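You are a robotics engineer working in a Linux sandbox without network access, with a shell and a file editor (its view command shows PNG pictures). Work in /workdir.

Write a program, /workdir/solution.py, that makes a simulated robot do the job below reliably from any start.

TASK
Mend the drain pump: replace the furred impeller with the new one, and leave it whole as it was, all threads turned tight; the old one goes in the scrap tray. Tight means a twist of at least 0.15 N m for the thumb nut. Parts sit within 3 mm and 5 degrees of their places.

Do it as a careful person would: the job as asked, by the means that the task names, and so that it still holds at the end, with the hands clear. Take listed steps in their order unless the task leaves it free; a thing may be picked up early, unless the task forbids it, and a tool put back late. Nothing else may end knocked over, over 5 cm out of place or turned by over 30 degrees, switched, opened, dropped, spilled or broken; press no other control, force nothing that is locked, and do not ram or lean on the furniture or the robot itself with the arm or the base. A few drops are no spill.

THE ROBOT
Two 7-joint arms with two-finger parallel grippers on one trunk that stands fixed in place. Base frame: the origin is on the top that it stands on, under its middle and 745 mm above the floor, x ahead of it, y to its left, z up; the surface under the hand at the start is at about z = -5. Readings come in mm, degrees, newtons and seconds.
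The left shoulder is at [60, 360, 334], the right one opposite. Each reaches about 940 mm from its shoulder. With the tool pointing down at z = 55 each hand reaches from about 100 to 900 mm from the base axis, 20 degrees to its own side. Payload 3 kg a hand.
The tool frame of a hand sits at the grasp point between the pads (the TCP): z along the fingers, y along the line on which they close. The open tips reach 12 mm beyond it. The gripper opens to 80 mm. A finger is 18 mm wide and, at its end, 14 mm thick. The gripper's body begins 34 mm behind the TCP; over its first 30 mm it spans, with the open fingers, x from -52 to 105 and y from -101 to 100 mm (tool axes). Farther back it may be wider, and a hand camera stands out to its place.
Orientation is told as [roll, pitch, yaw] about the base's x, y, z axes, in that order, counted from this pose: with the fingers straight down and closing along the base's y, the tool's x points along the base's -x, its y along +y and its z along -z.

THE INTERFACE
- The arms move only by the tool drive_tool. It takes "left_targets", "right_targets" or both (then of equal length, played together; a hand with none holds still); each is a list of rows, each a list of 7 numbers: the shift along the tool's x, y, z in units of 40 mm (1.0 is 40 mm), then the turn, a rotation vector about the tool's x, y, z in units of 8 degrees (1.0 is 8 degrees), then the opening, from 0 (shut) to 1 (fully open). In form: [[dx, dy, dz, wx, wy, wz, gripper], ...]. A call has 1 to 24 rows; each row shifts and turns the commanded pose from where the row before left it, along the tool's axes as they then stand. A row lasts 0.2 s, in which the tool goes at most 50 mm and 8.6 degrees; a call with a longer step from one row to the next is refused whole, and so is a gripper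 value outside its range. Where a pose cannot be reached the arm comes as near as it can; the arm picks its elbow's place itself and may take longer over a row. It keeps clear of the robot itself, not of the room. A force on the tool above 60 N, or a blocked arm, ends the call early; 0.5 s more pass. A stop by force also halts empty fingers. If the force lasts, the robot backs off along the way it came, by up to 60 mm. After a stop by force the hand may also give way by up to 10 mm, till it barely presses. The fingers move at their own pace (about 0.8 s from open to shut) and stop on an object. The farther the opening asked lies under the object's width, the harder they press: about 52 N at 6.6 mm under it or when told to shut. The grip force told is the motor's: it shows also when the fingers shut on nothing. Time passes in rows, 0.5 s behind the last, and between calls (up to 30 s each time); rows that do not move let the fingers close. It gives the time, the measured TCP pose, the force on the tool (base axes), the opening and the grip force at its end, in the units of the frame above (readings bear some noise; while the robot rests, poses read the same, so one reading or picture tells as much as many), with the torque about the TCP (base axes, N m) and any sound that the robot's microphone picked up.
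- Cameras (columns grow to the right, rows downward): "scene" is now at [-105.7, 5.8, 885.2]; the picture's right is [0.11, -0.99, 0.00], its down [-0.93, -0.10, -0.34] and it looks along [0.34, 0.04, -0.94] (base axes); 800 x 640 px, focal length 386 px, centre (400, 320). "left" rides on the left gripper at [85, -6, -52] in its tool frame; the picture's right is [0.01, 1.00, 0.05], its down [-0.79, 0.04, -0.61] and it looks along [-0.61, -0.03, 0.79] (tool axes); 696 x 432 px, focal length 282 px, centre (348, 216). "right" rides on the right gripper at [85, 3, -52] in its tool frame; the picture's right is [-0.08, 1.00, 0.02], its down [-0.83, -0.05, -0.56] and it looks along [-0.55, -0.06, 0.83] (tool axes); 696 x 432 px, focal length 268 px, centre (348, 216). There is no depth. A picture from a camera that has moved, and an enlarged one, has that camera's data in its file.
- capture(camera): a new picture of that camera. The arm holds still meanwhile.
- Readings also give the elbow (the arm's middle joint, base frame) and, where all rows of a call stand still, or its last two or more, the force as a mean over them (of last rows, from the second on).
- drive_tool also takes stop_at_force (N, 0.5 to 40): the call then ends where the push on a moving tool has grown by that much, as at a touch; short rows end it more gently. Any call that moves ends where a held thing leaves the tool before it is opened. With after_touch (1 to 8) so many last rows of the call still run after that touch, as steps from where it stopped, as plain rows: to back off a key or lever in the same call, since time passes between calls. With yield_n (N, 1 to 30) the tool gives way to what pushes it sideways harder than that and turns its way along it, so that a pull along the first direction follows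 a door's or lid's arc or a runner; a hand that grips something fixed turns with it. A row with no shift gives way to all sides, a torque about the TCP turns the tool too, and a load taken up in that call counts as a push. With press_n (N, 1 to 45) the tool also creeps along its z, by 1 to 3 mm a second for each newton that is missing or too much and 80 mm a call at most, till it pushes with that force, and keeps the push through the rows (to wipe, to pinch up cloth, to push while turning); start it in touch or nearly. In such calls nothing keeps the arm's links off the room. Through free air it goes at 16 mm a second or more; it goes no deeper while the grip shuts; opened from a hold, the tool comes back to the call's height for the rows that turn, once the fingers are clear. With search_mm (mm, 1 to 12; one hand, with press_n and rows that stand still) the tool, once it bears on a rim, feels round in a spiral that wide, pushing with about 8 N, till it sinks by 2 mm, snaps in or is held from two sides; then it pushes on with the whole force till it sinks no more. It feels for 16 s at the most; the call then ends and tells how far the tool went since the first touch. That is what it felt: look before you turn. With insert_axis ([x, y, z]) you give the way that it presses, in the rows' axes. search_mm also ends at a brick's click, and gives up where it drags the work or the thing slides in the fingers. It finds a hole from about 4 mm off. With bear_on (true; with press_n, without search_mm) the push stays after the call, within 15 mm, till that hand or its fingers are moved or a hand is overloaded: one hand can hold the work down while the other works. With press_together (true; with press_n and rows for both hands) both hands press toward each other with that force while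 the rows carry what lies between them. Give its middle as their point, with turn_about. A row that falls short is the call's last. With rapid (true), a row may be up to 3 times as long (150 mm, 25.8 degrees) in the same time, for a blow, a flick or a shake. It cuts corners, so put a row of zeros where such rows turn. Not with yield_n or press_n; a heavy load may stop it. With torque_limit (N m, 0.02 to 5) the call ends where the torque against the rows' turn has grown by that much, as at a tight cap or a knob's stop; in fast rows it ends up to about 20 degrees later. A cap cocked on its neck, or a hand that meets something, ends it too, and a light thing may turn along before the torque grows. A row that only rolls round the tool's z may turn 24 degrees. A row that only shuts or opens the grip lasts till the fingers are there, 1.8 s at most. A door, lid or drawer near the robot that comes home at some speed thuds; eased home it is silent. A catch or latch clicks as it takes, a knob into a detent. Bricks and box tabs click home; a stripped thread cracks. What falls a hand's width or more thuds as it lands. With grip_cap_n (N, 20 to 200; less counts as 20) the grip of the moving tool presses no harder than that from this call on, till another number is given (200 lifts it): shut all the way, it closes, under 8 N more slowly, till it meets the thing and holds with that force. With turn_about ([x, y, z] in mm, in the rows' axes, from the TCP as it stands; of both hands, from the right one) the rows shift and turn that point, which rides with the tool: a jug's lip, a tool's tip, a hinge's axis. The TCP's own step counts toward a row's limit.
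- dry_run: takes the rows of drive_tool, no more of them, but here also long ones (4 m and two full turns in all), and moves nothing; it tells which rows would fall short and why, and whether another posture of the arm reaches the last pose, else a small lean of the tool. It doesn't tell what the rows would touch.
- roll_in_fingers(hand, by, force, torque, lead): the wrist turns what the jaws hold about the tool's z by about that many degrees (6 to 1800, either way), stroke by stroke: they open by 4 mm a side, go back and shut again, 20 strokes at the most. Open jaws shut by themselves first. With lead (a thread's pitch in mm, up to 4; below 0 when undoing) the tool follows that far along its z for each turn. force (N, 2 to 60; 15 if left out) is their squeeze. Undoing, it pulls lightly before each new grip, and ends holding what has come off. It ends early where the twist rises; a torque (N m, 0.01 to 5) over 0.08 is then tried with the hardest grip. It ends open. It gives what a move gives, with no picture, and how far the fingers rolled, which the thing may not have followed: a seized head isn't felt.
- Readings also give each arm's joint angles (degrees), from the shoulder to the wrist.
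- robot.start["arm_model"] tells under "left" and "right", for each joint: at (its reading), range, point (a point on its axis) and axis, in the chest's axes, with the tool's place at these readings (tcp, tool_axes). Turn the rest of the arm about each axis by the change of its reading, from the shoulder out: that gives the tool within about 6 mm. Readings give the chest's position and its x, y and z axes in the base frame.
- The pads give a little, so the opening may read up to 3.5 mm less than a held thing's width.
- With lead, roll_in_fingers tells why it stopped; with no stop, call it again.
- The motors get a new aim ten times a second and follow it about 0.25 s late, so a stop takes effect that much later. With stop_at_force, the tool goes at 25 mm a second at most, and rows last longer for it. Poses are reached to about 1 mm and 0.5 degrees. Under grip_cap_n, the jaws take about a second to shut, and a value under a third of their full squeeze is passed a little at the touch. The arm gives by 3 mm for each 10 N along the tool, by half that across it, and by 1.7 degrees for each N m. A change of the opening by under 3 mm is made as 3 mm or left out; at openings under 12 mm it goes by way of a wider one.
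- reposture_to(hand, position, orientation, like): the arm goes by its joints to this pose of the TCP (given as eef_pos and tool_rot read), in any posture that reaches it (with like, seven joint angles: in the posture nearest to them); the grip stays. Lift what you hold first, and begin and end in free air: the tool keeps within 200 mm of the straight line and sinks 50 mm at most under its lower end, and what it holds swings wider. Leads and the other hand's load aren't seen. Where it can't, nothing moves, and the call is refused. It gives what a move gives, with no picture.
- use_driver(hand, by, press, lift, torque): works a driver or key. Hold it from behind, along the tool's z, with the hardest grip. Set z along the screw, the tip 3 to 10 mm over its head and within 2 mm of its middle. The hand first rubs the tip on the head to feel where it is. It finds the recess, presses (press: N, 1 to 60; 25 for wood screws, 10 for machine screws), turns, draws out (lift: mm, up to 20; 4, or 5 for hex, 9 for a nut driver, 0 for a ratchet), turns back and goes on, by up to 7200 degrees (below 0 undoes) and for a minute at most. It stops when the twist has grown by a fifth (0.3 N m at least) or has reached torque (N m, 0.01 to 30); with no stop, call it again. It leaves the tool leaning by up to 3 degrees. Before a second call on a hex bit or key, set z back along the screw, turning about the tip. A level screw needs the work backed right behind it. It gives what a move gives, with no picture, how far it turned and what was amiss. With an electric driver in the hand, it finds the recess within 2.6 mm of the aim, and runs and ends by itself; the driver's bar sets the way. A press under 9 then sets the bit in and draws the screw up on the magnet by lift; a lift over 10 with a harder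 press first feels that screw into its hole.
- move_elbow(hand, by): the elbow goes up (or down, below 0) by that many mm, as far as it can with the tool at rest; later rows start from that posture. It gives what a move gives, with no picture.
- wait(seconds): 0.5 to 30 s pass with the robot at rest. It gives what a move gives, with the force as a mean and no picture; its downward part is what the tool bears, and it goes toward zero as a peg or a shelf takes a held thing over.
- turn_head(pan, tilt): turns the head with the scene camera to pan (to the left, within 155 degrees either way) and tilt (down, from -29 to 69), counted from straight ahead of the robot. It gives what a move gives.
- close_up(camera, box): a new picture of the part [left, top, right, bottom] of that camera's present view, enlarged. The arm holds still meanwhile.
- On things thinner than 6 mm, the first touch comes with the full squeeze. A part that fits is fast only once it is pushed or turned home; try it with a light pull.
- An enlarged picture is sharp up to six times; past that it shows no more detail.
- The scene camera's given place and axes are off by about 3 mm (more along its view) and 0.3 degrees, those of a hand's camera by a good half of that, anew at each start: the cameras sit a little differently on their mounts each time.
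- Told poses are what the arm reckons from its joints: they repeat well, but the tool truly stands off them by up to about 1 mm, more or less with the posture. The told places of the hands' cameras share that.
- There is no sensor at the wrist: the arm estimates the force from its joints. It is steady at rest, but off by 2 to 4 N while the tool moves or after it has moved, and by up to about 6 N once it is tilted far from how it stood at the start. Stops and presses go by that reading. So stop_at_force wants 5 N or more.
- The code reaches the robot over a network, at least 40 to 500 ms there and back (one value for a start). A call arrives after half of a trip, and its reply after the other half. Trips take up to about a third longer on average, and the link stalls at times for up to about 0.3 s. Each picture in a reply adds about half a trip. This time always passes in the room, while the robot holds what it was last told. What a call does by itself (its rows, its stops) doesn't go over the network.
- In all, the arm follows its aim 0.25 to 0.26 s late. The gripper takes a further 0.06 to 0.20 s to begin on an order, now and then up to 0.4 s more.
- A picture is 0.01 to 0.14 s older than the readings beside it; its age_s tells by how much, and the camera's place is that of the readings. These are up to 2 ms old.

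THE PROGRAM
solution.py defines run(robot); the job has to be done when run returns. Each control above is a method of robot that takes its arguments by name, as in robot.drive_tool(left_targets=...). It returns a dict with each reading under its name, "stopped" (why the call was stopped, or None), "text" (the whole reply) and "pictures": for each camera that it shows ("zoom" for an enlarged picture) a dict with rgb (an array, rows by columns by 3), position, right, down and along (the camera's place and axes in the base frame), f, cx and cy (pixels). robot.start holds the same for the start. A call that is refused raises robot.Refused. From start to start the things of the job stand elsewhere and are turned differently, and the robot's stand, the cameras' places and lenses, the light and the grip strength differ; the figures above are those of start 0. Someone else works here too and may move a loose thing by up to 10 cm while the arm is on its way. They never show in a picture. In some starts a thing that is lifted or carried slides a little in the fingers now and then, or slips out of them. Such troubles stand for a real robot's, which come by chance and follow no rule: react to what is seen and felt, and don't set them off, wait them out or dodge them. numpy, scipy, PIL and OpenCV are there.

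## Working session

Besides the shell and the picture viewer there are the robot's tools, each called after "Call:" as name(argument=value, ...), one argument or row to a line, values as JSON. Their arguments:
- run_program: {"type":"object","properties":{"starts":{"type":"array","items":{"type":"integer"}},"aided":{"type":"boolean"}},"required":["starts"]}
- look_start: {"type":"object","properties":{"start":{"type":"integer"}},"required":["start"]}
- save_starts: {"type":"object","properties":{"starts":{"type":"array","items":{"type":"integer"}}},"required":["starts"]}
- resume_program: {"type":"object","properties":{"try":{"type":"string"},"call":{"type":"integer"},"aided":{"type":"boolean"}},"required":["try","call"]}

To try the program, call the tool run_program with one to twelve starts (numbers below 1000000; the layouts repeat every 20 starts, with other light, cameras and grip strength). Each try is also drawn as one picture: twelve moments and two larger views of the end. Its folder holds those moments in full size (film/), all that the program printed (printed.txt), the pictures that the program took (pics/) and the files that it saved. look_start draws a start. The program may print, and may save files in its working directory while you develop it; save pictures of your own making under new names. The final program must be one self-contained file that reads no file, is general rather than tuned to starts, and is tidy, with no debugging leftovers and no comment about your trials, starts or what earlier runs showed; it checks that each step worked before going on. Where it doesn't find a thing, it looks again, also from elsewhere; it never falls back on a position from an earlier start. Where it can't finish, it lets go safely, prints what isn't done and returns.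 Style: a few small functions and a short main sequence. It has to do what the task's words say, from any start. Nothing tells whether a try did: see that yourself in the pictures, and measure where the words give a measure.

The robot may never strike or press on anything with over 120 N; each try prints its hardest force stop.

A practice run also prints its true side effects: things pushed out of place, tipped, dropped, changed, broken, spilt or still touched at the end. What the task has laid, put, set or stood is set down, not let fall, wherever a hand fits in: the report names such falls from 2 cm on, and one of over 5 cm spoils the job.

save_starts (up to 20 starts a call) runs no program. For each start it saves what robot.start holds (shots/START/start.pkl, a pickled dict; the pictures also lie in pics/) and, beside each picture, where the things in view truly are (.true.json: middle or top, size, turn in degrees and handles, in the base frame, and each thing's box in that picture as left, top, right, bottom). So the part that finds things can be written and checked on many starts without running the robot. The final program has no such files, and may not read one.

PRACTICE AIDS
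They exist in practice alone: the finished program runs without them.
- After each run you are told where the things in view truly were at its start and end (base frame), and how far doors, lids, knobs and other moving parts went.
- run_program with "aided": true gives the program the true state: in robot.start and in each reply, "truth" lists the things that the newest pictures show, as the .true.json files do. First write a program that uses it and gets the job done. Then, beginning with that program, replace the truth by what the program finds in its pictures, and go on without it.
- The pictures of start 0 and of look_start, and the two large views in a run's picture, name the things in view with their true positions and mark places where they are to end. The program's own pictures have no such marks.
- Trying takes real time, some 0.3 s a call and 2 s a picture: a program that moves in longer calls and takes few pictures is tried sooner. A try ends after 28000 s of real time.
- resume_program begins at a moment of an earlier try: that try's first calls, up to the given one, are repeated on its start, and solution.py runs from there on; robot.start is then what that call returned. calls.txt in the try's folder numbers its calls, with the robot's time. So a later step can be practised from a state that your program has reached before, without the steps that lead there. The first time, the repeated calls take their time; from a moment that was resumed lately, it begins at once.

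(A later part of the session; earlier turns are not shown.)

View /workdir/tmp/m0.png

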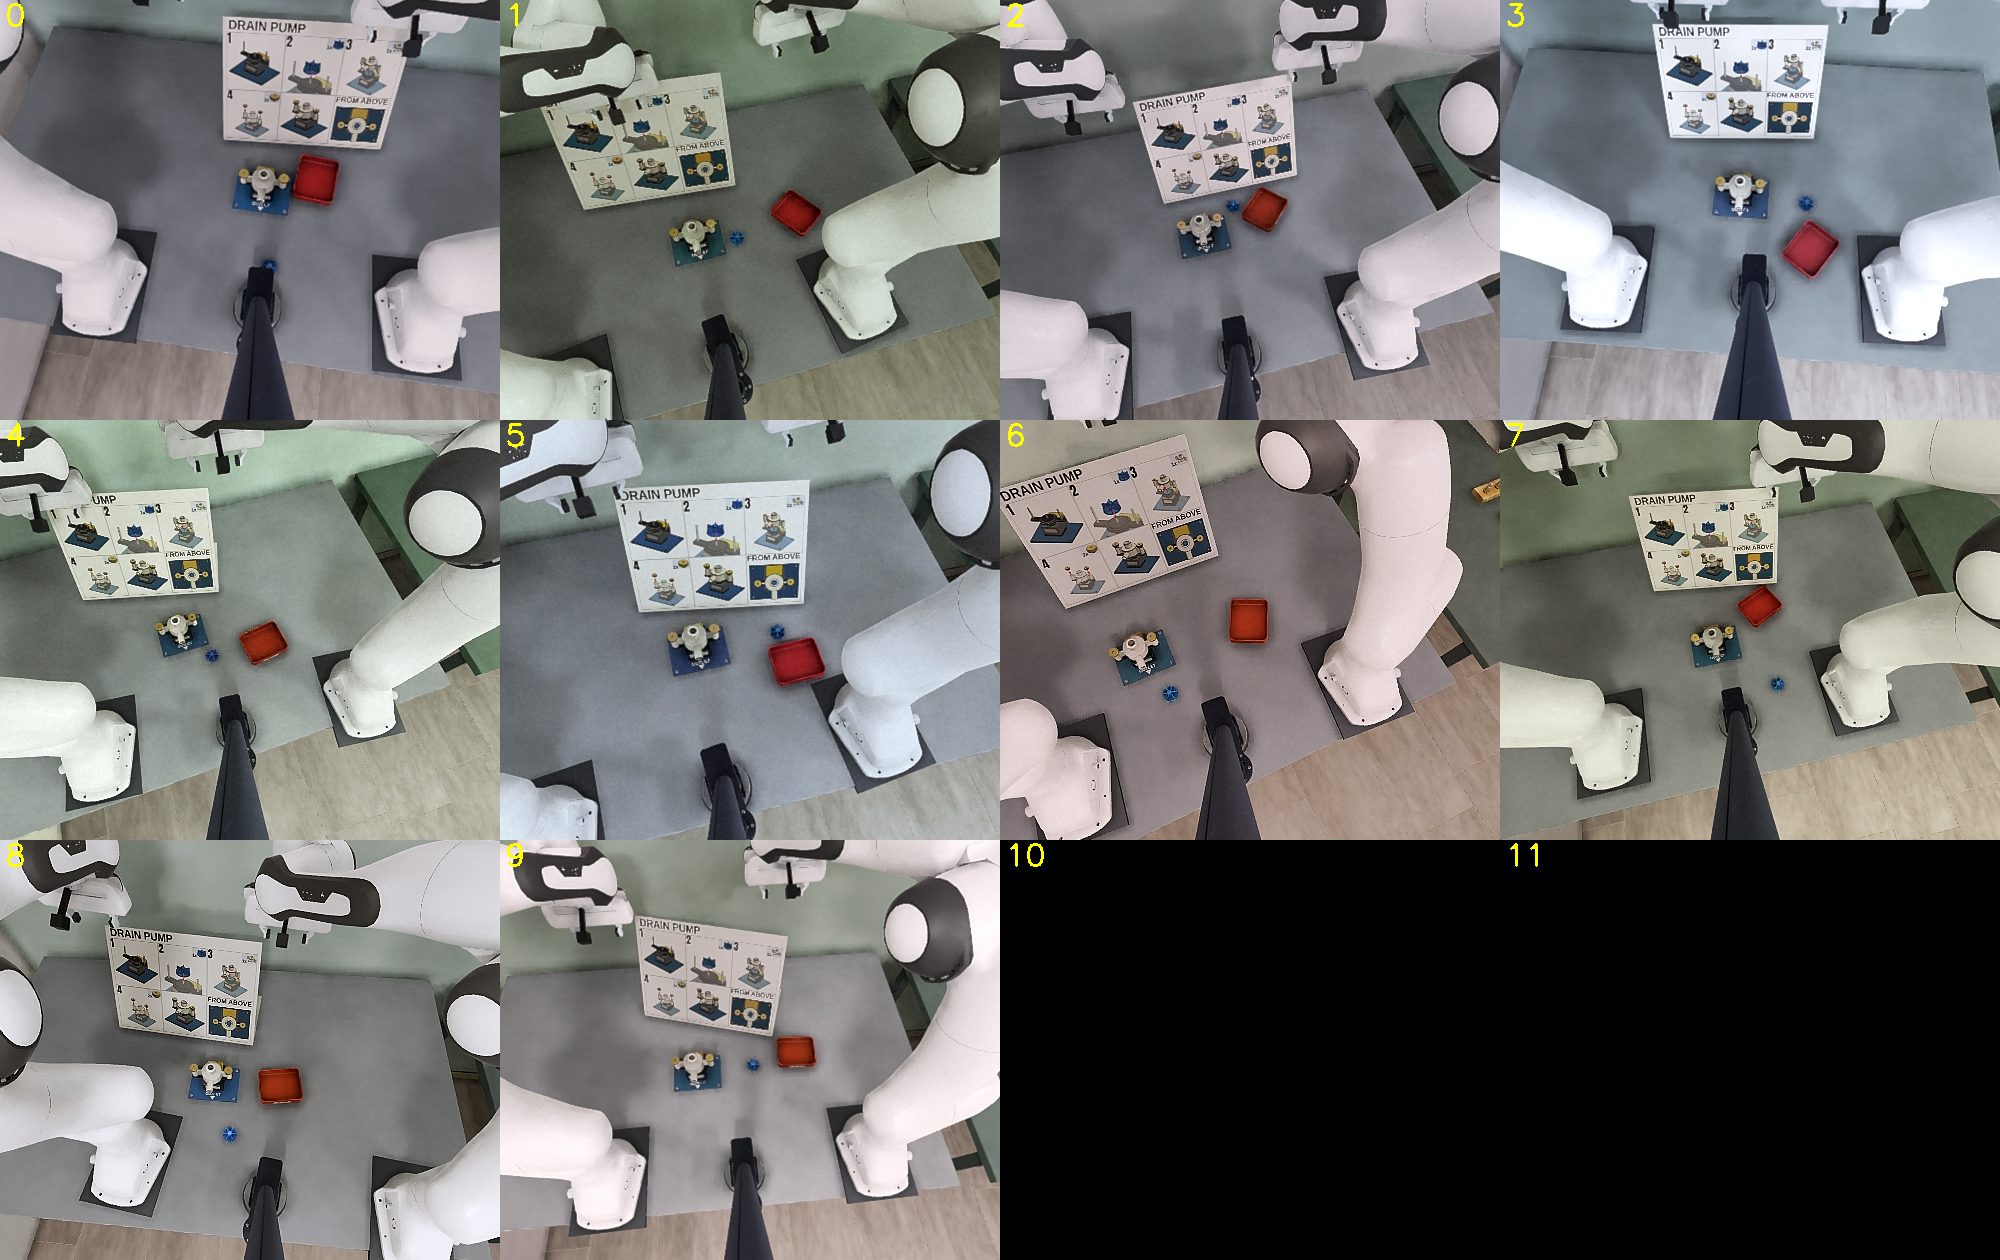

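View /workdir/tmp/m1.png

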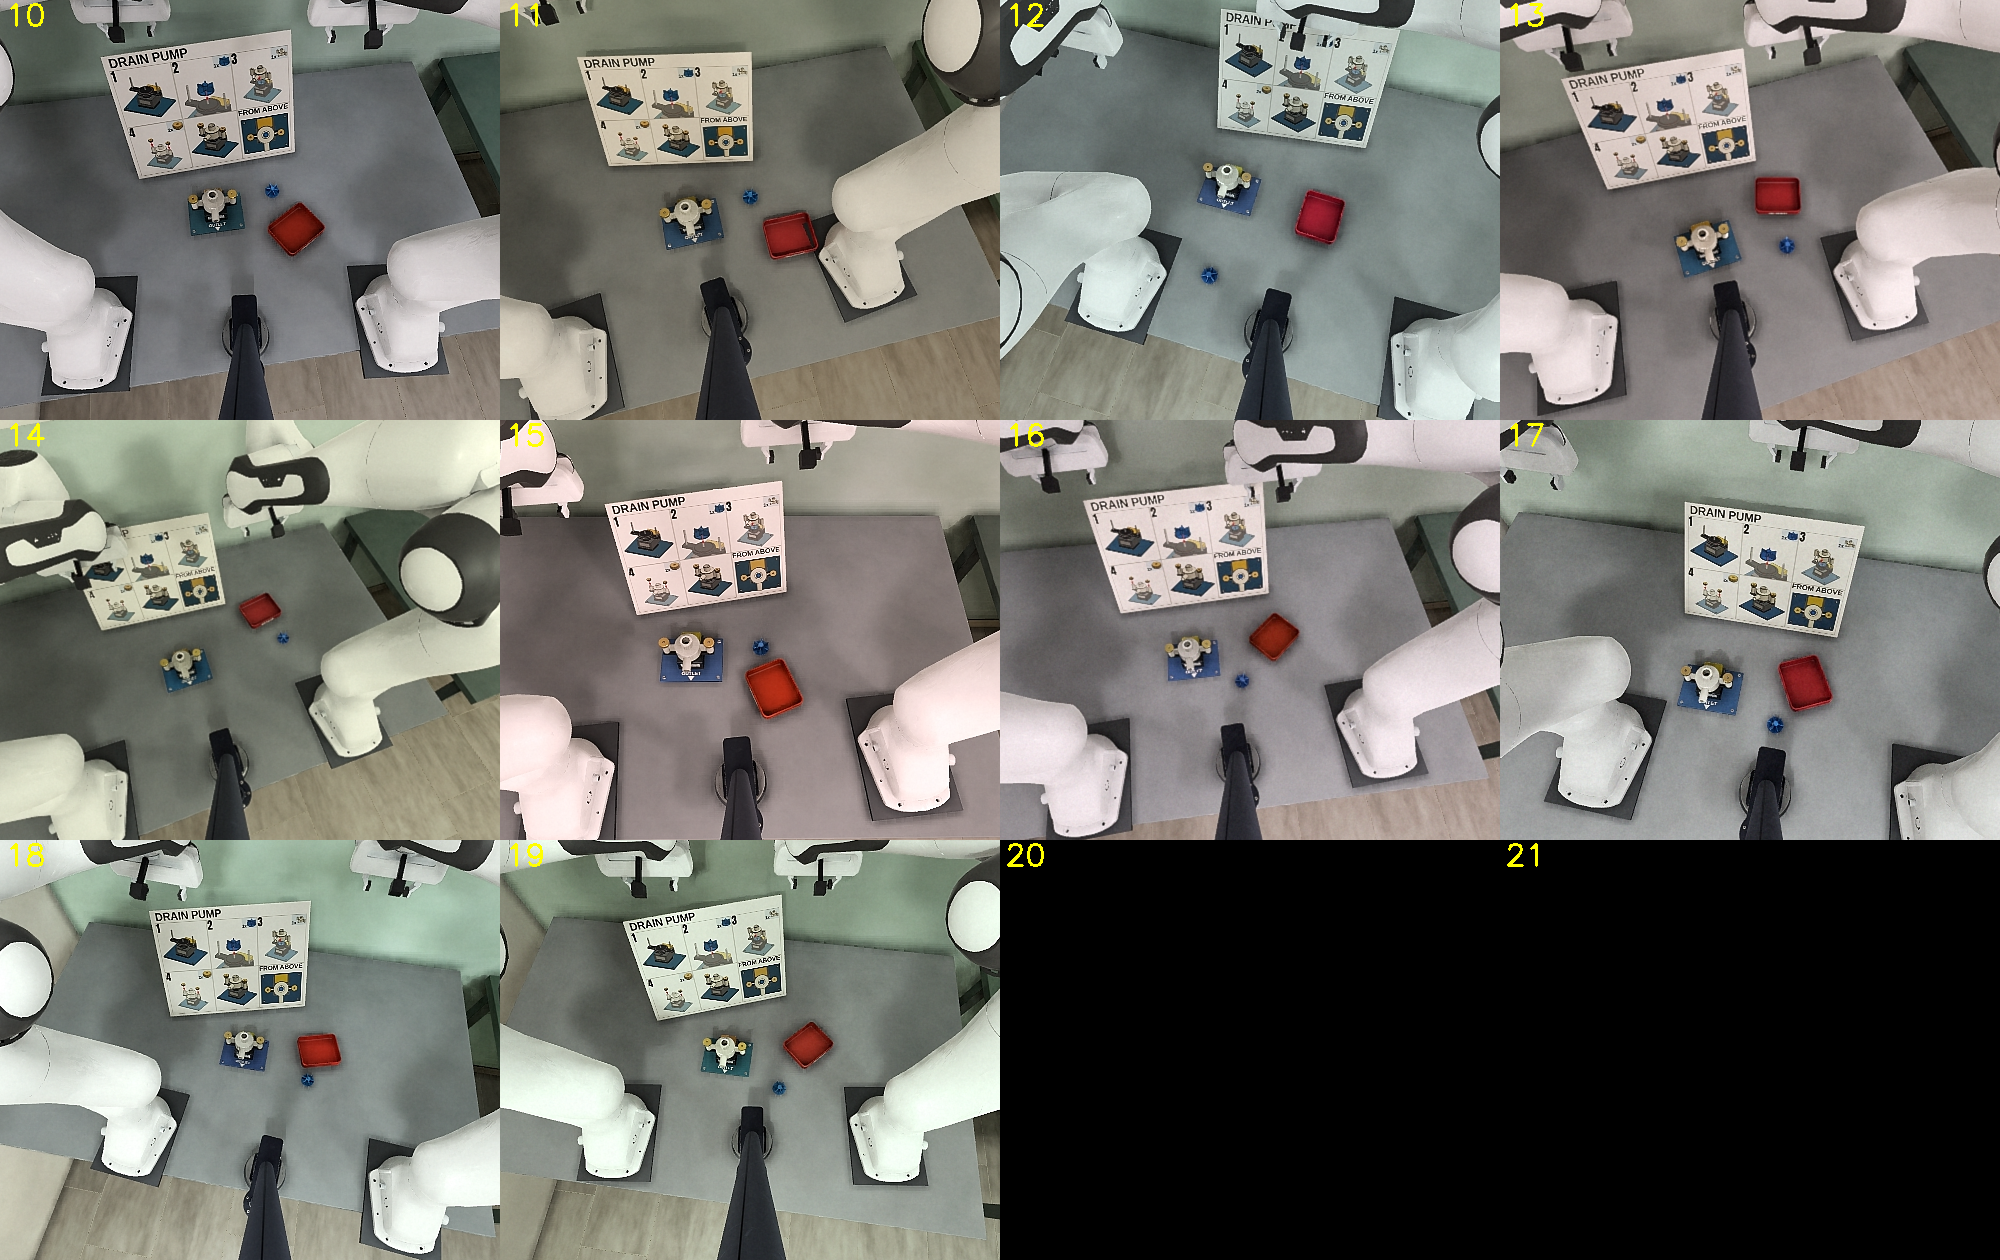

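```bash
cd /workdir; mkdir -p dev; cat > dev/base.py <<'EOF'
import numpy as np, cv2, pickle
from scipy.spatial.transform import Rotation as Rot
DOWN = np.diag([-1.0, 1.0, -1.0])
def rot(rpy): return Rot.from_euler('xyz', rpy, degrees=True).as_matrix() @ DOWN
def brief(r, h):
    return f"t={r['time_s']} p={r[h+'_eef_pos']} r={r[h+'_tool_rot']} F={r[h+'_ft_force']} T={r[h+'_ft_torque']} gap={r[h+'_finger_gap']} gf={r[h+'_gripper_force']} stop={r['stopped']}"
KNOWN=('time_s','left_','right_','chest','head')
def extra(r): return ' | '.join(l for l in r['text'].split('\n') if not l.startswith(KNOWN))
class Arm:
    def __init__(s, robot, h):
        s.robot, s.h = robot, h
        s.r = robot.start; s.sync(); s.g = min(1,s.r[h+'_finger_gap']/80)
        if s.r[h+'_gripper_force']>3: s.g=0
    def sync(s):
        s.p = np.array(s.r[s.h+'_eef_pos'], float); s.R = rot(s.r[s.h+'_tool_rot'])
    @property
    def pos(s): return np.array(s.r[s.h+'_eef_pos'], float)
    def rows(s, p, R, g, step=40, turn=8):
        p = np.array(p, float)
        w = Rot.from_matrix(s.R.T @ R).as_rotvec()
        n = max(1, int(np.ceil(np.linalg.norm(p - s.p)/step)), int(np.ceil(np.degrees(np.linalg.norm(w))/turn)))
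        out = []
        for i in range(n):
            Ri = s.R @ Rot.from_rotvec(w*i/n).as_matrix()
            out.append([*map(float, Ri.T @ (p - s.p)/n/40), *map(float, np.degrees(w)/n/8), float(g)])
        return out
    def drive(s, rows, tag='', **kw):
        s.r = s.robot.drive_tool(**{s.h+'_targets': rows}, **kw)
        print(tag, brief(s.r, s.h), extra(s.r))
        return s.r
    def go(s, p=None, rpy=None, g=None, step=40, turn=8, **kw):
        p = s.p if p is None else np.array(p, float); R = s.R if rpy is None else rot(rpy)
        if g is not None: s.g = g/80
        rows = s.rows(p, R, s.g, step, turn)
        for i in range(0, len(rows), 24):
            s.drive(rows[i:i+24], f'go {np.round(p,1)}', **kw)
            if s.r['stopped']:
                s.sync(); return s.r
        s.p, s.R = p, R
        return s.r
    def grip(s, g, **kw):
        s.g = g/80
        return s.drive([[0]*6+[s.g]], f'grip {g}', **kw)
    def call(s, name, **kw):
        s.r = getattr(s.robot, name)(**kw)
        print(name, kw, brief(s.r, s.h), extra(s.r)); s.sync()
        return s.r
def things(r, name): return [t for t in r.get('truth', []) if t['name']==name and 'centre' in t]
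EOF
cat dev/base.py > solution.py; cat >> solution.py <<'EOF'
def run(robot):
    print(robot.start['truth'])
    print([a for a in dir(robot) if not a.startswith('_')])
    robot.close_up(camera='scene', box=[365,105,565,265])
    robot.close_up(camera='scene', box=[365,240,495,344])
    R = Arm(robot,'right'); L=Arm(robot,'left')
    R.go([400,-217,320]); r=R.go([320,16,200])
    print(r.keys(), r['text'], r['pictures'].keys())
    r=robot.capture(camera='right'); print(r.keys(), r['text'], r['truth'])
    R.go([300,16,130])
    robot.capture(camera='right')
    r=robot.close_up(camera='right', box=[174,60,522,276]); print(r['text'], {k:v for k,v in r['pictures']['zoom'].items() if k!='rgb'})
    R.go([330,16,150],[0,35,0])
    robot.capture(camera='right')
    R.go([220,-19,150],[0,35,0])
    robot.capture(camera='right')
    print(robot.dry_run(right_targets=R.rows([101,-19,100],rot([0,0,0]),1,4000,400))['text'])
    print(robot.dry_run(right_targets=R.rows([101,-19,10],rot([0,0,90]),1,4000,400)))
    print(robot.dry_run(right_targets=R.rows([101,-19,10],rot([0,0,170]),1,4000,400)))
EOF
```

```text
(no output)
```

Call:
run_program(
  starts=[0],
  aided=true,
)

```text
start 0: the program ran to its end; ended at 12 s after 15 calls; force stops 0; side effects: none; picture: runs/002_start0/film.png
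truly, at the start (base frame, mm): new impeller middle [101.0, -19.0, 5.0], turned -101.0 degrees; pump housing middle [276.0, 16.0, 81.0], turned -92.0 degrees; thumb nut middle [291.0, 62.0, 91.0], turned -92.0 degrees; thumb nut middle [288.0, -31.0, 92.0], turned 112.0 degrees; scrap tray top [336.0, -115.0, -1.0], turned -8.0 degrees; leaflet middle [536.0, -70.0, 126.0], turned -88.0 degrees; scrap tray middle [336.0, -115.0, 8.0], turned -8.0 degrees
truly, at the end (base frame, mm): new impeller middle [101.0, -19.0, 5.0], turned -101.0 degrees; pump housing middle [276.0, 16.0, 81.0], turned -92.0 degrees; thumb nut middle [291.0, 62.0, 91.0], turned -92.0 degrees; thumb nut middle [288.0, -31.0, 92.0], turned 112.0 degrees; scrap tray top [336.0, -115.0, -1.0], turned -8.0 degrees; scrap tray middle [336.0, -115.0, 8.0], turned -8.0 degrees; leaflet middle [536.0, -70.0, 126.0], turned -88.0 degrees
ody; short by 8.0 mm and 2.0 degrees; no clear posture reaches the last pose from here; it does with the tool turned by [-11.0, 11.0, 0.0] degrees about the base axes)
{'stopped': None, 'text': "right hand would fall short: row 1 (row 1: the arm would meet the robot's body; short by 38.0 mm and 20.0 degrees; no clear posture reaches the last pose from here)", 'right hand would fall short': "row 1 (row 1: the arm would meet the robot's body; short by 38.0 mm and 20.0 degrees; no clear posture reaches the last pose from here)", 'truth': [{'name': 'new impeller', 'centre': [101.0, -19.0, 5.0], 'size': [37.0, 37.0, 20.0], 'yaw': -101.0, 'tilt': 0, 'foot_top_z': [-5.0, 15.0]}, {'name': 'pump housing', 'centre': [276.0, 16.0, 81.0], 'size': [108.0, 79.0, 48.0], 'yaw': -92.0, 'tilt': 0, 'foot_top_z': [56.0, 105.0]}, {'name': 'thumb nut', 'centre': [291.0, 62.0, 91.0],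 'size': [21.0, 21.0, 12.0], 'yaw': -92.0, 'tilt': 0, 'foot_top_z': [85.0, 97.0]}, {'name': 'thumb nut', 'centre': [288.0, -31.0, 92.0], 'size': [21.0, 21.0, 12.0], 'yaw': 112.0, 'tilt': 0, 'foot_top_z': [86.0, 98.0]}, {'name': 'scrap tray', 'top': [336.0, -115.0, -1.0], 'size': [108.0, 88.0], 'yaw': -8.0}, {'name': 'scrap tray', 'centre': [336.0, -115.0, 8.0], 'size': [120.0, 100.0, 25.0], 'yaw': -8.0, 'tilt': 0, 'foot_top_z': [-5.0, 20.0]}, {'name': 'leaflet', 'centre': [536.0, -70.0, 126.0], 'size': [415.0, 190.0, 262.0], 'yaw': -88.0, 'tilt': 0, 'foot_top_z': [-5.0, 257.0]}], 'pictures': {}}
{'stopped': None, 'text': 'every row is in reach', 'every row is in reach': '', 'truth': [{'name': 'new impeller', 'centre': [101.0, -19.0, 5.0], 'size': [37.0, 37.0, 20.0], 'yaw': -101.0, 'tilt': 0, 'foot_top_z': [-5.0, 15.0]}, {'name': 'pump housing', 'centre': [276.0, 16.0, 81.0], 'size': [108.0, 79.0, 48.0], 'yaw': -92.0, 'tilt': 0, 'foot_top_z': [56.0, 105.0]}, {'name': 'thumb nut', 'centre': [291.0, 62.0, 91.0], 'size': [21.0, 21.0, 12.0], 'yaw': -92.0, 'tilt': 0, 'foot_top_z': [85.0, 97.0]}, {'name': 'thumb nut', 'centre': [288.0, -31.0, 92.0], 'size': [21.0, 21.0, 12.0], 'yaw': 112.0, 'tilt': 0, 'foot_top_z': [86.0, 98.0]}, {'name': 'scrap tray', 'top': [336.0, -115.0, -1.0], 'size': [108.0, 88.0], 'yaw': -8.0}, {'name': 'scrap tray', 'centre': [336.0, -115.0, 8.0], 'size': [120.0, 100.0, 25.0], 'yaw': -8.0, 'tilt': 0, 'foot_top_z': [-5.0, 20.0]}, {'name': 'leaflet', 'centre': [536.0, -70.0, 126.0], 'size': [415.0, 190.0, 262.0], 'yaw': -88.0, 'tilt': 0, 'foot_top_z': [-5.0, 257.0]}], 'pictures': {}}
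```

```bash
cd /workdir/runs/002_start0; ls . pics; cut -c1-420 printed.txt | grep -v '^left_\|^chest'; cat calls.txt
```

```text
.:
calls.txt
film
film.png
pics
printed.txt
solution.py

pics:
000_left.json
000_left.png
000_right.json
000_right.png
000_scene.json
000_scene.png
001_zoom.json
001_zoom.png
002_zoom.json
002_zoom.png
005_right.json
005_right.png
008_right.json
008_right.png
009_zoom.json
009_zoom.png
011_right.json
011_right.png
013_right.json
013_right.png
[{'name': 'new impeller', 'centre': [101.0, -19.0, 5.0], 'size': [37.0, 37.0, 20.0], 'yaw': -101.0, 'tilt': 0, 'foot_top_z': [-5.0, 15.0]}, {'name': 'pump housing', 'centre': [276.0, 16.0, 81.0], 'size': [108.0, 79.0, 48.0], 'yaw': -92.0, 'tilt': 0, 'foot_top_z': [56.0, 105.0]}, {'name': 'thumb nut', 'centre': [291.0, 62.0, 91.0], 'size': [21.0, 21.0, 12.0], 'yaw': -92.0, 'tilt': 0, 'foot_top_z': [85.0, 97.0]}, {'nam
['Refused', 'start']
go [ 400. -217.  320.] t=2.3 p=[400.1, -217.4, 319.8] r=[0.0, -0.1, 0.0] F=[0.0, 0.8, -0.3] T=[-0.17, 0.05, -0.03] gap=79.9 gf=0.1 stop=None right joints allow a turn about the tool's z of: [130.0, -280.0]
go [320.  16. 200.] t=4.5 p=[319.9, 15.8, 200.0] r=[-0.2, 0.0, 0.0] F=[-0.1, -0.1, 0.5] T=[-0.01, 0.08, 0.07] gap=79.9 gf=0.1 stop=None right joints allow a turn about the tool's z of: [60.0, -260.0]
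dict_keys(['stopped', 'text', 'time_s', 'left_eef_pos', 'left_tool_rot', 'left_ft_force', 'left_ft_torque', 'left_finger_gap', 'left_gripper_force', 'left_joint angles', 'left_elbow', 'right_eef_pos', 'right_tool_rot', 'right_ft_force', 'right_ft_torque', 'right_finger_gap', 'right_gripper_force', 'right_joint angles', 'right_elbow', "right joints allow a turn about the tool's z of", 'chest position', 'chest axes', '
right_eef_pos: [319.9, 15.8, 200.0]
right_tool_rot: [-0.2, 0.0, 0.0]
right_ft_force: [-0.1, -0.1, 0.5]
right_ft_torque: [-0.01, 0.08, 0.07]
right_finger_gap: 79.9
right_gripper_force: 0.1
right_joint angles: [22.9, -3.8, 32.7, 144.3, 3.1, 39.1, 53.2]
right_elbow: [87.0, -300.0, 654.1]
right joints allow a turn about the tool's z of: [60.0, -260.0]
head pan, tilt: [6.0, 70.0] dict_keys([])
dict_keys(['stopped', 'text', 'taken', 'truth', 'pictures']) taken [{'name': 'new impeller', 'centre': [101.0, -19.0, 5.0], 'size': [37.0, 37.0, 20.0], 'yaw': -101.0, 'tilt': 0, 'foot_top_z': [-5.0, 15.0]}, {'name': 'pump housing', 'centre': [276.0, 16.0, 81.0], 'size': [108.0, 79.0, 48.0], 'yaw': -92.0, 'tilt': 0, 'foot_top_z': [56.0, 105.0]}, {'name': 'thumb nut', 'centre': [291.0, 62.0, 91.0], 'size': [21.0, 21.0,
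go [300.  16. 130.] t=6.3 p=[300.2, 15.8, 130.0] r=[0.0, 0.0, 0.0] F=[-1.0, 0.6, -0.1] T=[-0.14, -0.1, 0.14] gap=79.9 gf=0.0 stop=None right joints allow a turn about the tool's z of: [60.0, -310.0]
2.00 times; it has an f, cx and cy of its own {'position': array([215.7,  17.9, 183.4]), 'right': array([ 0.0764,  0.9969, -0.0217]), 'down': array([ 0.8285, -0.0514,  0.5576]), 'along': array([ 0.5548, -0.0606, -0.8299]), 'f': 535.0, 'cx': 348.0, 'cy': 312.0, 'age_s': 0.044}
go [330.  16. 150.] t=9.0 p=[330.0, 15.3, 150.3] r=[-0.1, 34.9, -0.2] F=[-2.3, -0.1, 0.3] T=[-0.28, -0.3, -0.13] gap=79.9 gf=0.0 stop=None right joints allow a turn about the tool's z of: [80.0, -300.0]
go [220. -19. 150.] t=10.8 p=[220.3, -19.3, 149.5] r=[0.0, 34.6, -0.3] F=[-1.5, 0.8, 0.4] T=[-0.16, -0.16, 0.03] gap=79.9 gf=0.0 stop=None right joints allow a turn about the tool's z of: [80.0, -240.0]
right hand would fall short: row 1 (row 1: the arm would meet the robot's body; short by 8.0 mm and 2.0 degrees; no clear posture reaches the last pose from here; it does with the tool turned by [-11.0, 11.0, 0.0] degrees about the base axes)
{'stopped': None, 'text': "right hand would fall short: row 1 (row 1: the arm would meet the robot's body; short by 38.0 mm and 20.0 degrees; no clear posture reaches the last pose from here)", 'right hand would fall short': "row 1 (row 1: the arm would meet the robot's body; short by 38.0 mm and 20.0 degrees; no clear posture reaches the last pose from here)", 'truth': [{'name': 'new impeller', 'centre': [101.0, -19
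{'stopped': None, 'text': 'every row is in reach', 'every row is in reach': '', 'truth': [{'name': 'new impeller', 'centre': [101.0, -19.0, 5.0], 'size': [37.0, 37.0, 20.0], 'yaw': -101.0, 'tilt': 0, 'foot_top_z': [-5.0, 15.0]}, {'name': 'pump housing', 'centre': [276.0, 16.0, 81.0], 'size': [108.0, 79.0, 48.0], 'yaw': -92.0, 'tilt': 0, 'foot_top_z': [56.0, 105.0]}, {'name': 'thumb nut', 'centre': [291.0, 62.0, 91.0]
1 0.2 s close_up
2 0.6 s close_up
3 2.3 s drive_tool
4 4.5 s drive_tool
5 4.8 s capture
6 6.3 s drive_tool
7 6.6 s capture
8 7.1 s close_up
9 9.0 s drive_tool
10 9.3 s capture
11 10.8 s drive_tool
12 11.1 s capture
13 11.5 s dry_run
14 11.8 s dry_run
15 12.1 s dry_run
```

```bash
cd /workdir; cat > dev/mont.py <<'EOF'
import sys, cv2, numpy as np, os
out, cols, w = sys.argv[1], int(sys.argv[2]), int(sys.argv[3])
ims=[]
for f in sys.argv[4:]:
    i=cv2.imread(f); i=cv2.resize(i,(w,int(i.shape[0]*w/i.shape[1])),interpolation=cv2.INTER_AREA if w<i.shape[1] else cv2.INTER_CUBIC)
    p=f.split('/'); lab=(p[-3].split('_')[-1][5:]+':' if len(p)>2 else '')+p[-1][:-4]
    cv2.putText(i,lab,(4,16),0,0.5,(0,255,255),1); ims.append(i)
rows=[]
for k in range(0,len(ims),cols):
    r=ims[k:k+cols]; h=max(i.shape[0] for i in r)
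    r=[np.pad(i,((0,h-i.shape[0]),(0,0),(0,0))) for i in r]+[np.zeros((h,w,3),np.uint8)]*(cols-len(r))
    rows.append(np.hstack(r))
cv2.imwrite(out,np.vstack(rows))
EOF
python3 dev/mont.py tmp/a.png 2 760 runs/002_start0/pics/0{01,02}_zoom.png runs/002_start0/pics/{005_right,009_zoom,011_right,013_right}.png
```

```text
(no output)
```

View /workdir/tmp/a.png

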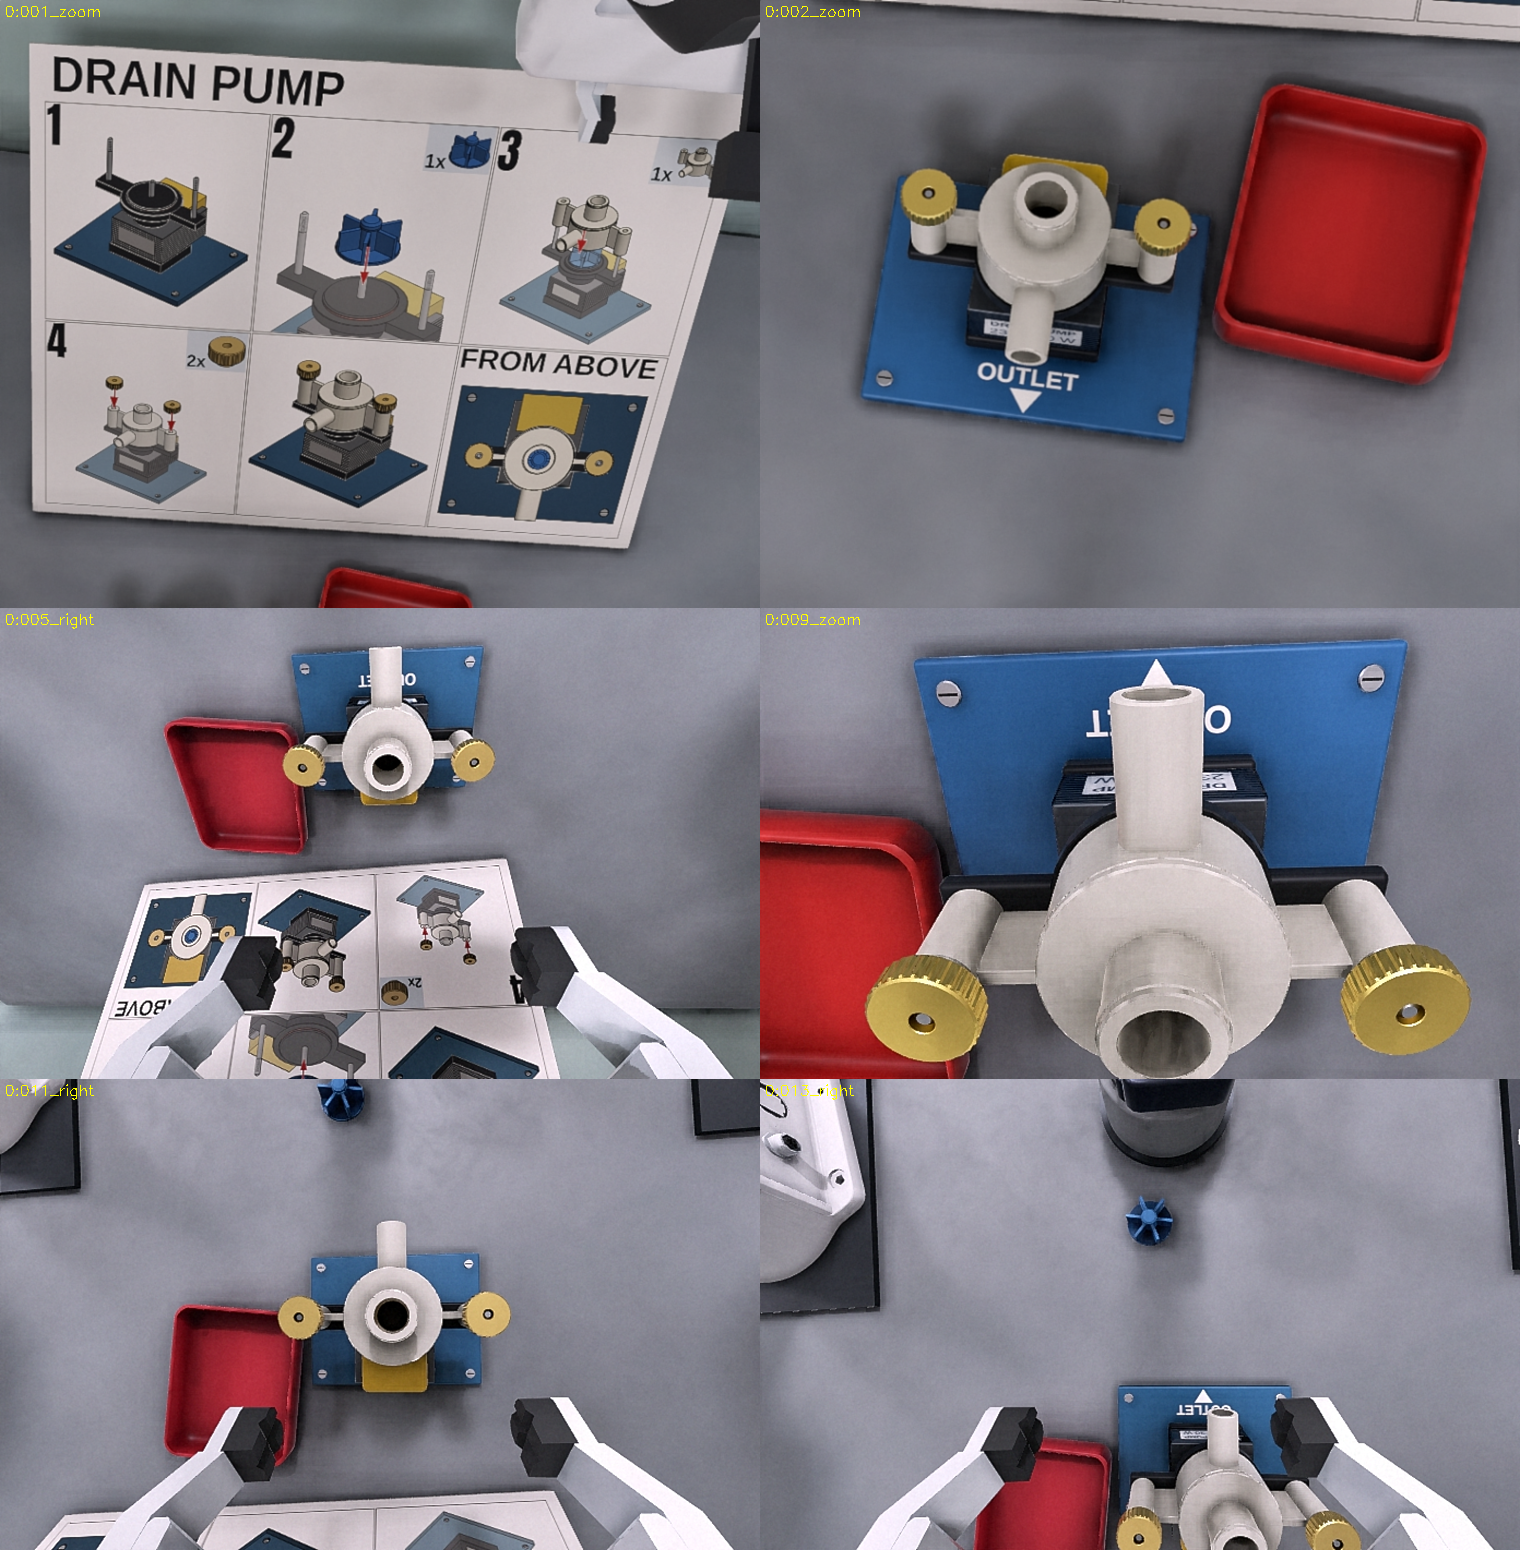

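View /workdir/runs/002_start0/film.png

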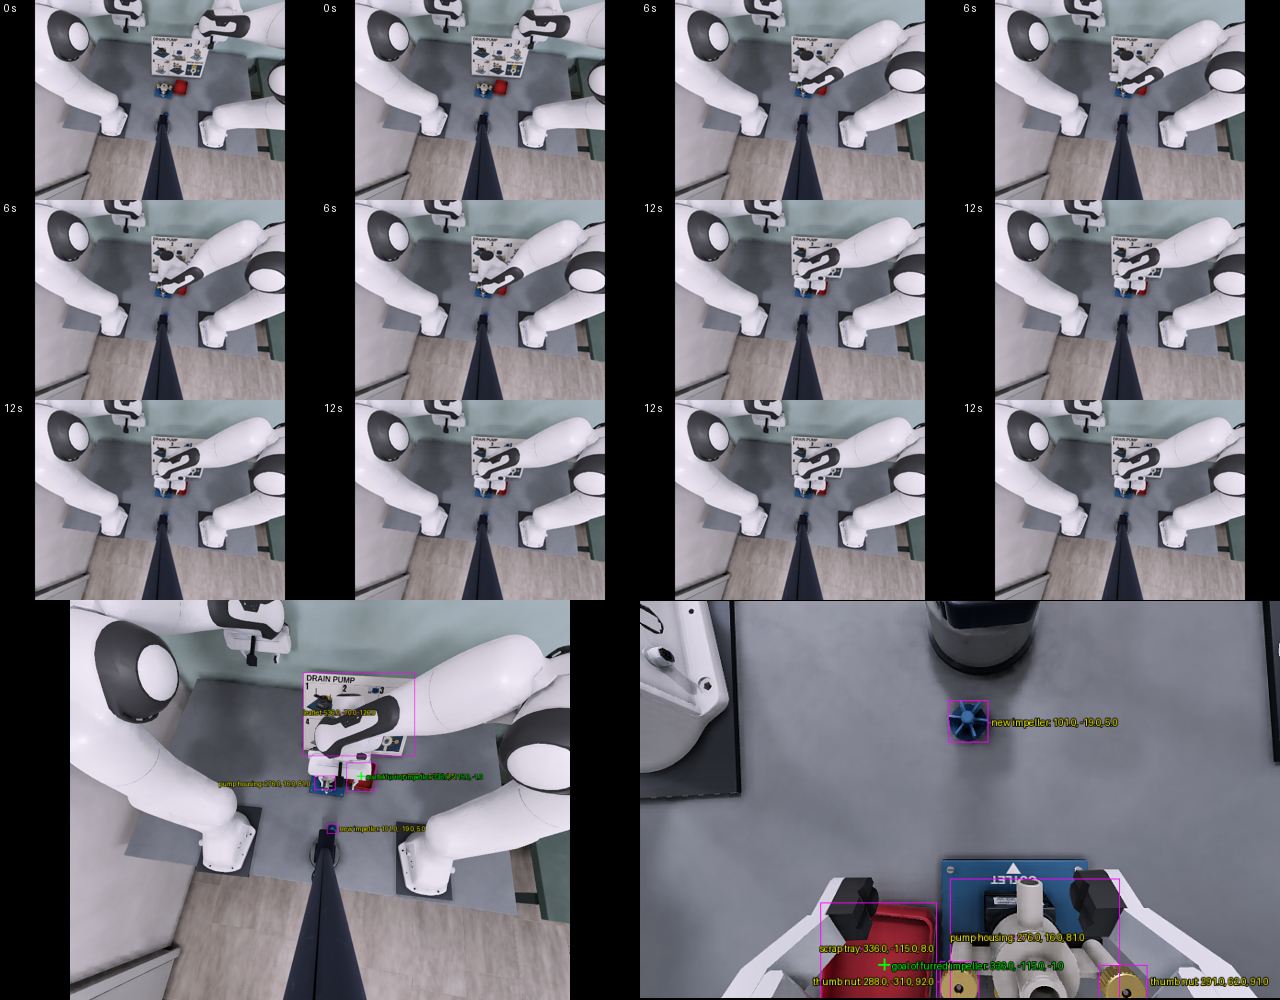

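```bash
cd /workdir; cat dev/base.py > solution.py; cat >> solution.py <<'EOF'
def run(robot):
    nuts=sorted([t['centre'] for t in things(robot.start,'thumb nut')], key=lambda c:c[1])
    R = Arm(robot,'right'); L=Arm(robot,'left')
    def see():
        r=robot.capture(camera='right'); print('   TRUTH',[(t['name'],t['centre'],t['yaw'],t['tilt']) for t in r['truth'] if 'centre' in t and t['name'] not in('leaflet','scrap tray')])
    R.go([400,-217,320])
    for i,n in enumerate(nuts):
        n=np.array(n)
        R.go(n+[0,0,80],[0,0,90],g=36)
        R.go(n+[0,0,25],step=15)
        see()
        R.go(n+[0,0,5],step=8)
        see()
        R.grip(0,grip_cap_n=20)
        see()
        R.call('roll_in_fingers',hand='right',by=-360,force=30,lead=-1.5)
        see()
        for k in range(3):
            r=R.call('roll_in_fingers',hand='right',by=-1080,force=30,lead=-1.5)
            see()
            if r['right_gripper_force']>3: break
        R.g=0
        R.go(R.p+[0,0,30],step=5,stop_at_force=10)
        see()
        R.go([n[0]-130,n[1],140])
        R.go([n[0]-130,n[1],30])
        R.go([n[0]-130,n[1],0],step=3,stop_at_force=6)
        see()
        R.grip(36)
        R.go(R.p+[0,0,140])
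        see()
    R.go([289.5,15.5,140],[0,0,0],g=40)
    see()
    robot.close_up(camera='right', box=[174,60,522,276])
EOF
```

```text
(no output)
```

Call:
run_program(
  starts=[0],
  aided=true,
)

```text
start 0: the program ran to its end; ended at 251 s after 52 calls; force stops 2, the hardest at 67 N; side effects: none; picture: runs/003_start0/film.png
truly, at the start (base frame, mm): new impeller middle [101.0, -19.0, 5.0], turned -101.0 degrees; pump housing middle [276.0, 16.0, 81.0], turned -92.0 degrees; thumb nut middle [291.0, 62.0, 91.0], turned -92.0 degrees; thumb nut middle [288.0, -31.0, 92.0], turned 112.0 degrees; scrap tray top [336.0, -115.0, -1.0], turned -8.0 degrees; leaflet middle [536.0, -70.0, 126.0], turned -88.0 degrees; scrap tray middle [336.0, -115.0, 8.0], turned -8.0 degrees
truly, at the end (base frame, mm): new impeller middle [101.0, -19.0, 5.0], turned -101.0 degrees; pump housing middle [276.0, 16.0, 81.0], turned -92.0 degrees; thumb nut middle [222.0, -12.0, 1.0], turned -98.0 degrees; scrap tray middle [336.0, -115.0, 8.0], turned -8.0 degrees; leaflet middle [536.0, -70.0, 126.0], turned -88.0 degrees
[-0.08, 0.09, 0.03] gap=1.1 gf=0.0 stop=stopped in row 3 (right hand): the force on the tool passed its limit at 60 N (the readings are from after the stop); the commanded pose is now the measured one right joints allow a turn about the tool's z of: [320.0, 0.0] | stops so far: 2, the hardest at 67 N | stopped in row 3 (right hand): the force on the tool passed its limit at 60 N (the readings are from after the stop); the commanded pose is now the measured one
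go [161.  62.   0.] t=243.8 p=[165.1, 62.9, 7.7] r=[0.6, -0.1, -28.9] F=[0.2, 0.1, 0.6] T=[-0.11, 0.08, -0.03] gap=1.1 gf=0.0 stop=stopped in row 2 (right hand): the force on the tool changed by as much as was asked; the commanded pose now lies on the row's line, as far along as the tool got right joints allow a turn about the tool's z of: [320.0, 0.0] | stops so far: 2, the hardest at 67 N | stopped in row 2 (right hand): the force on the tool changed by as much as was asked; the commanded pose now lies on the row's line, as far along as the tool got
   TRUTH [('new impeller', [101.0, -19.0, 5.0], -101.0, 0), ('pump housing', [276.0, 16.0, 81.0], -92.0, 0), ('thumb nut', [291.0, 62.0, 91.0], -92.0, 0), ('thumb nut', [222.0, -12.0, 1.0], -98.0, 180)]
grip 36 t=246.3 p=[164.0, 63.8, 7.9] r=[0.6, -0.1, -28.9] F=[-0.4, 0.0, -0.1] T=[-0.06, -0.08, 0.1] gap=36.0 gf=0.0 stop=None right joints allow a turn about the tool's z of: [320.0, 0.0] | stops so far: 2, the hardest at 67 N
go [165.1  62.9 147.7] t=248.1 p=[164.5, 63.7, 147.8] r=[0.6, -0.1, -29.0] F=[-0.3, 0.8, 0.1] T=[-0.17, 0.11, -0.01] gap=36.0 gf=0.1 stop=None right joints allow a turn about the tool's z of: [360.0, 0.0] | stops so far: 2, the hardest at 67 N
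   TRUTH [('new impeller', [101.0, -19.0, 5.0], -101.0, 0), ('pump housing', [276.0, 16.0, 81.0], -92.0, 0), ('thumb nut', [291.0, 62.0, 91.0], -92.0, 0), ('thumb nut', [222.0, -12.0, 1.0], -98.0, 180)]
go [289.5  15.5 140. ] t=249.7 p=[178.9, 58.0, 146.9] r=[0.6, -0.1, -25.6] F=[-0.4, 0.6, -0.8] T=[-0.07, 0.13, -0.09] gap=40.0 gf=0.1 stop=None right hand out of reach, approached as far as the arm can: row 1 (row 1: joint 7 at its end (1 is at the shoulder); short by 18.0 mm and 4.0 degrees) | right joints allow a turn about the tool's z of: [330.0, 0.0] | stops so far: 2, the hardest at 67 N
   TRUTH [('new impeller', [101.0, -19.0, 5.0], -101.0, 0), ('pump housing', [276.0, 16.0, 81.0], -92.0, 0), ('thumb nut', [291.0, 62.0, 91.0], -92.0, 0), ('thumb nut', [222.0, -12.0, 1.0], -98.0, 180)]
```

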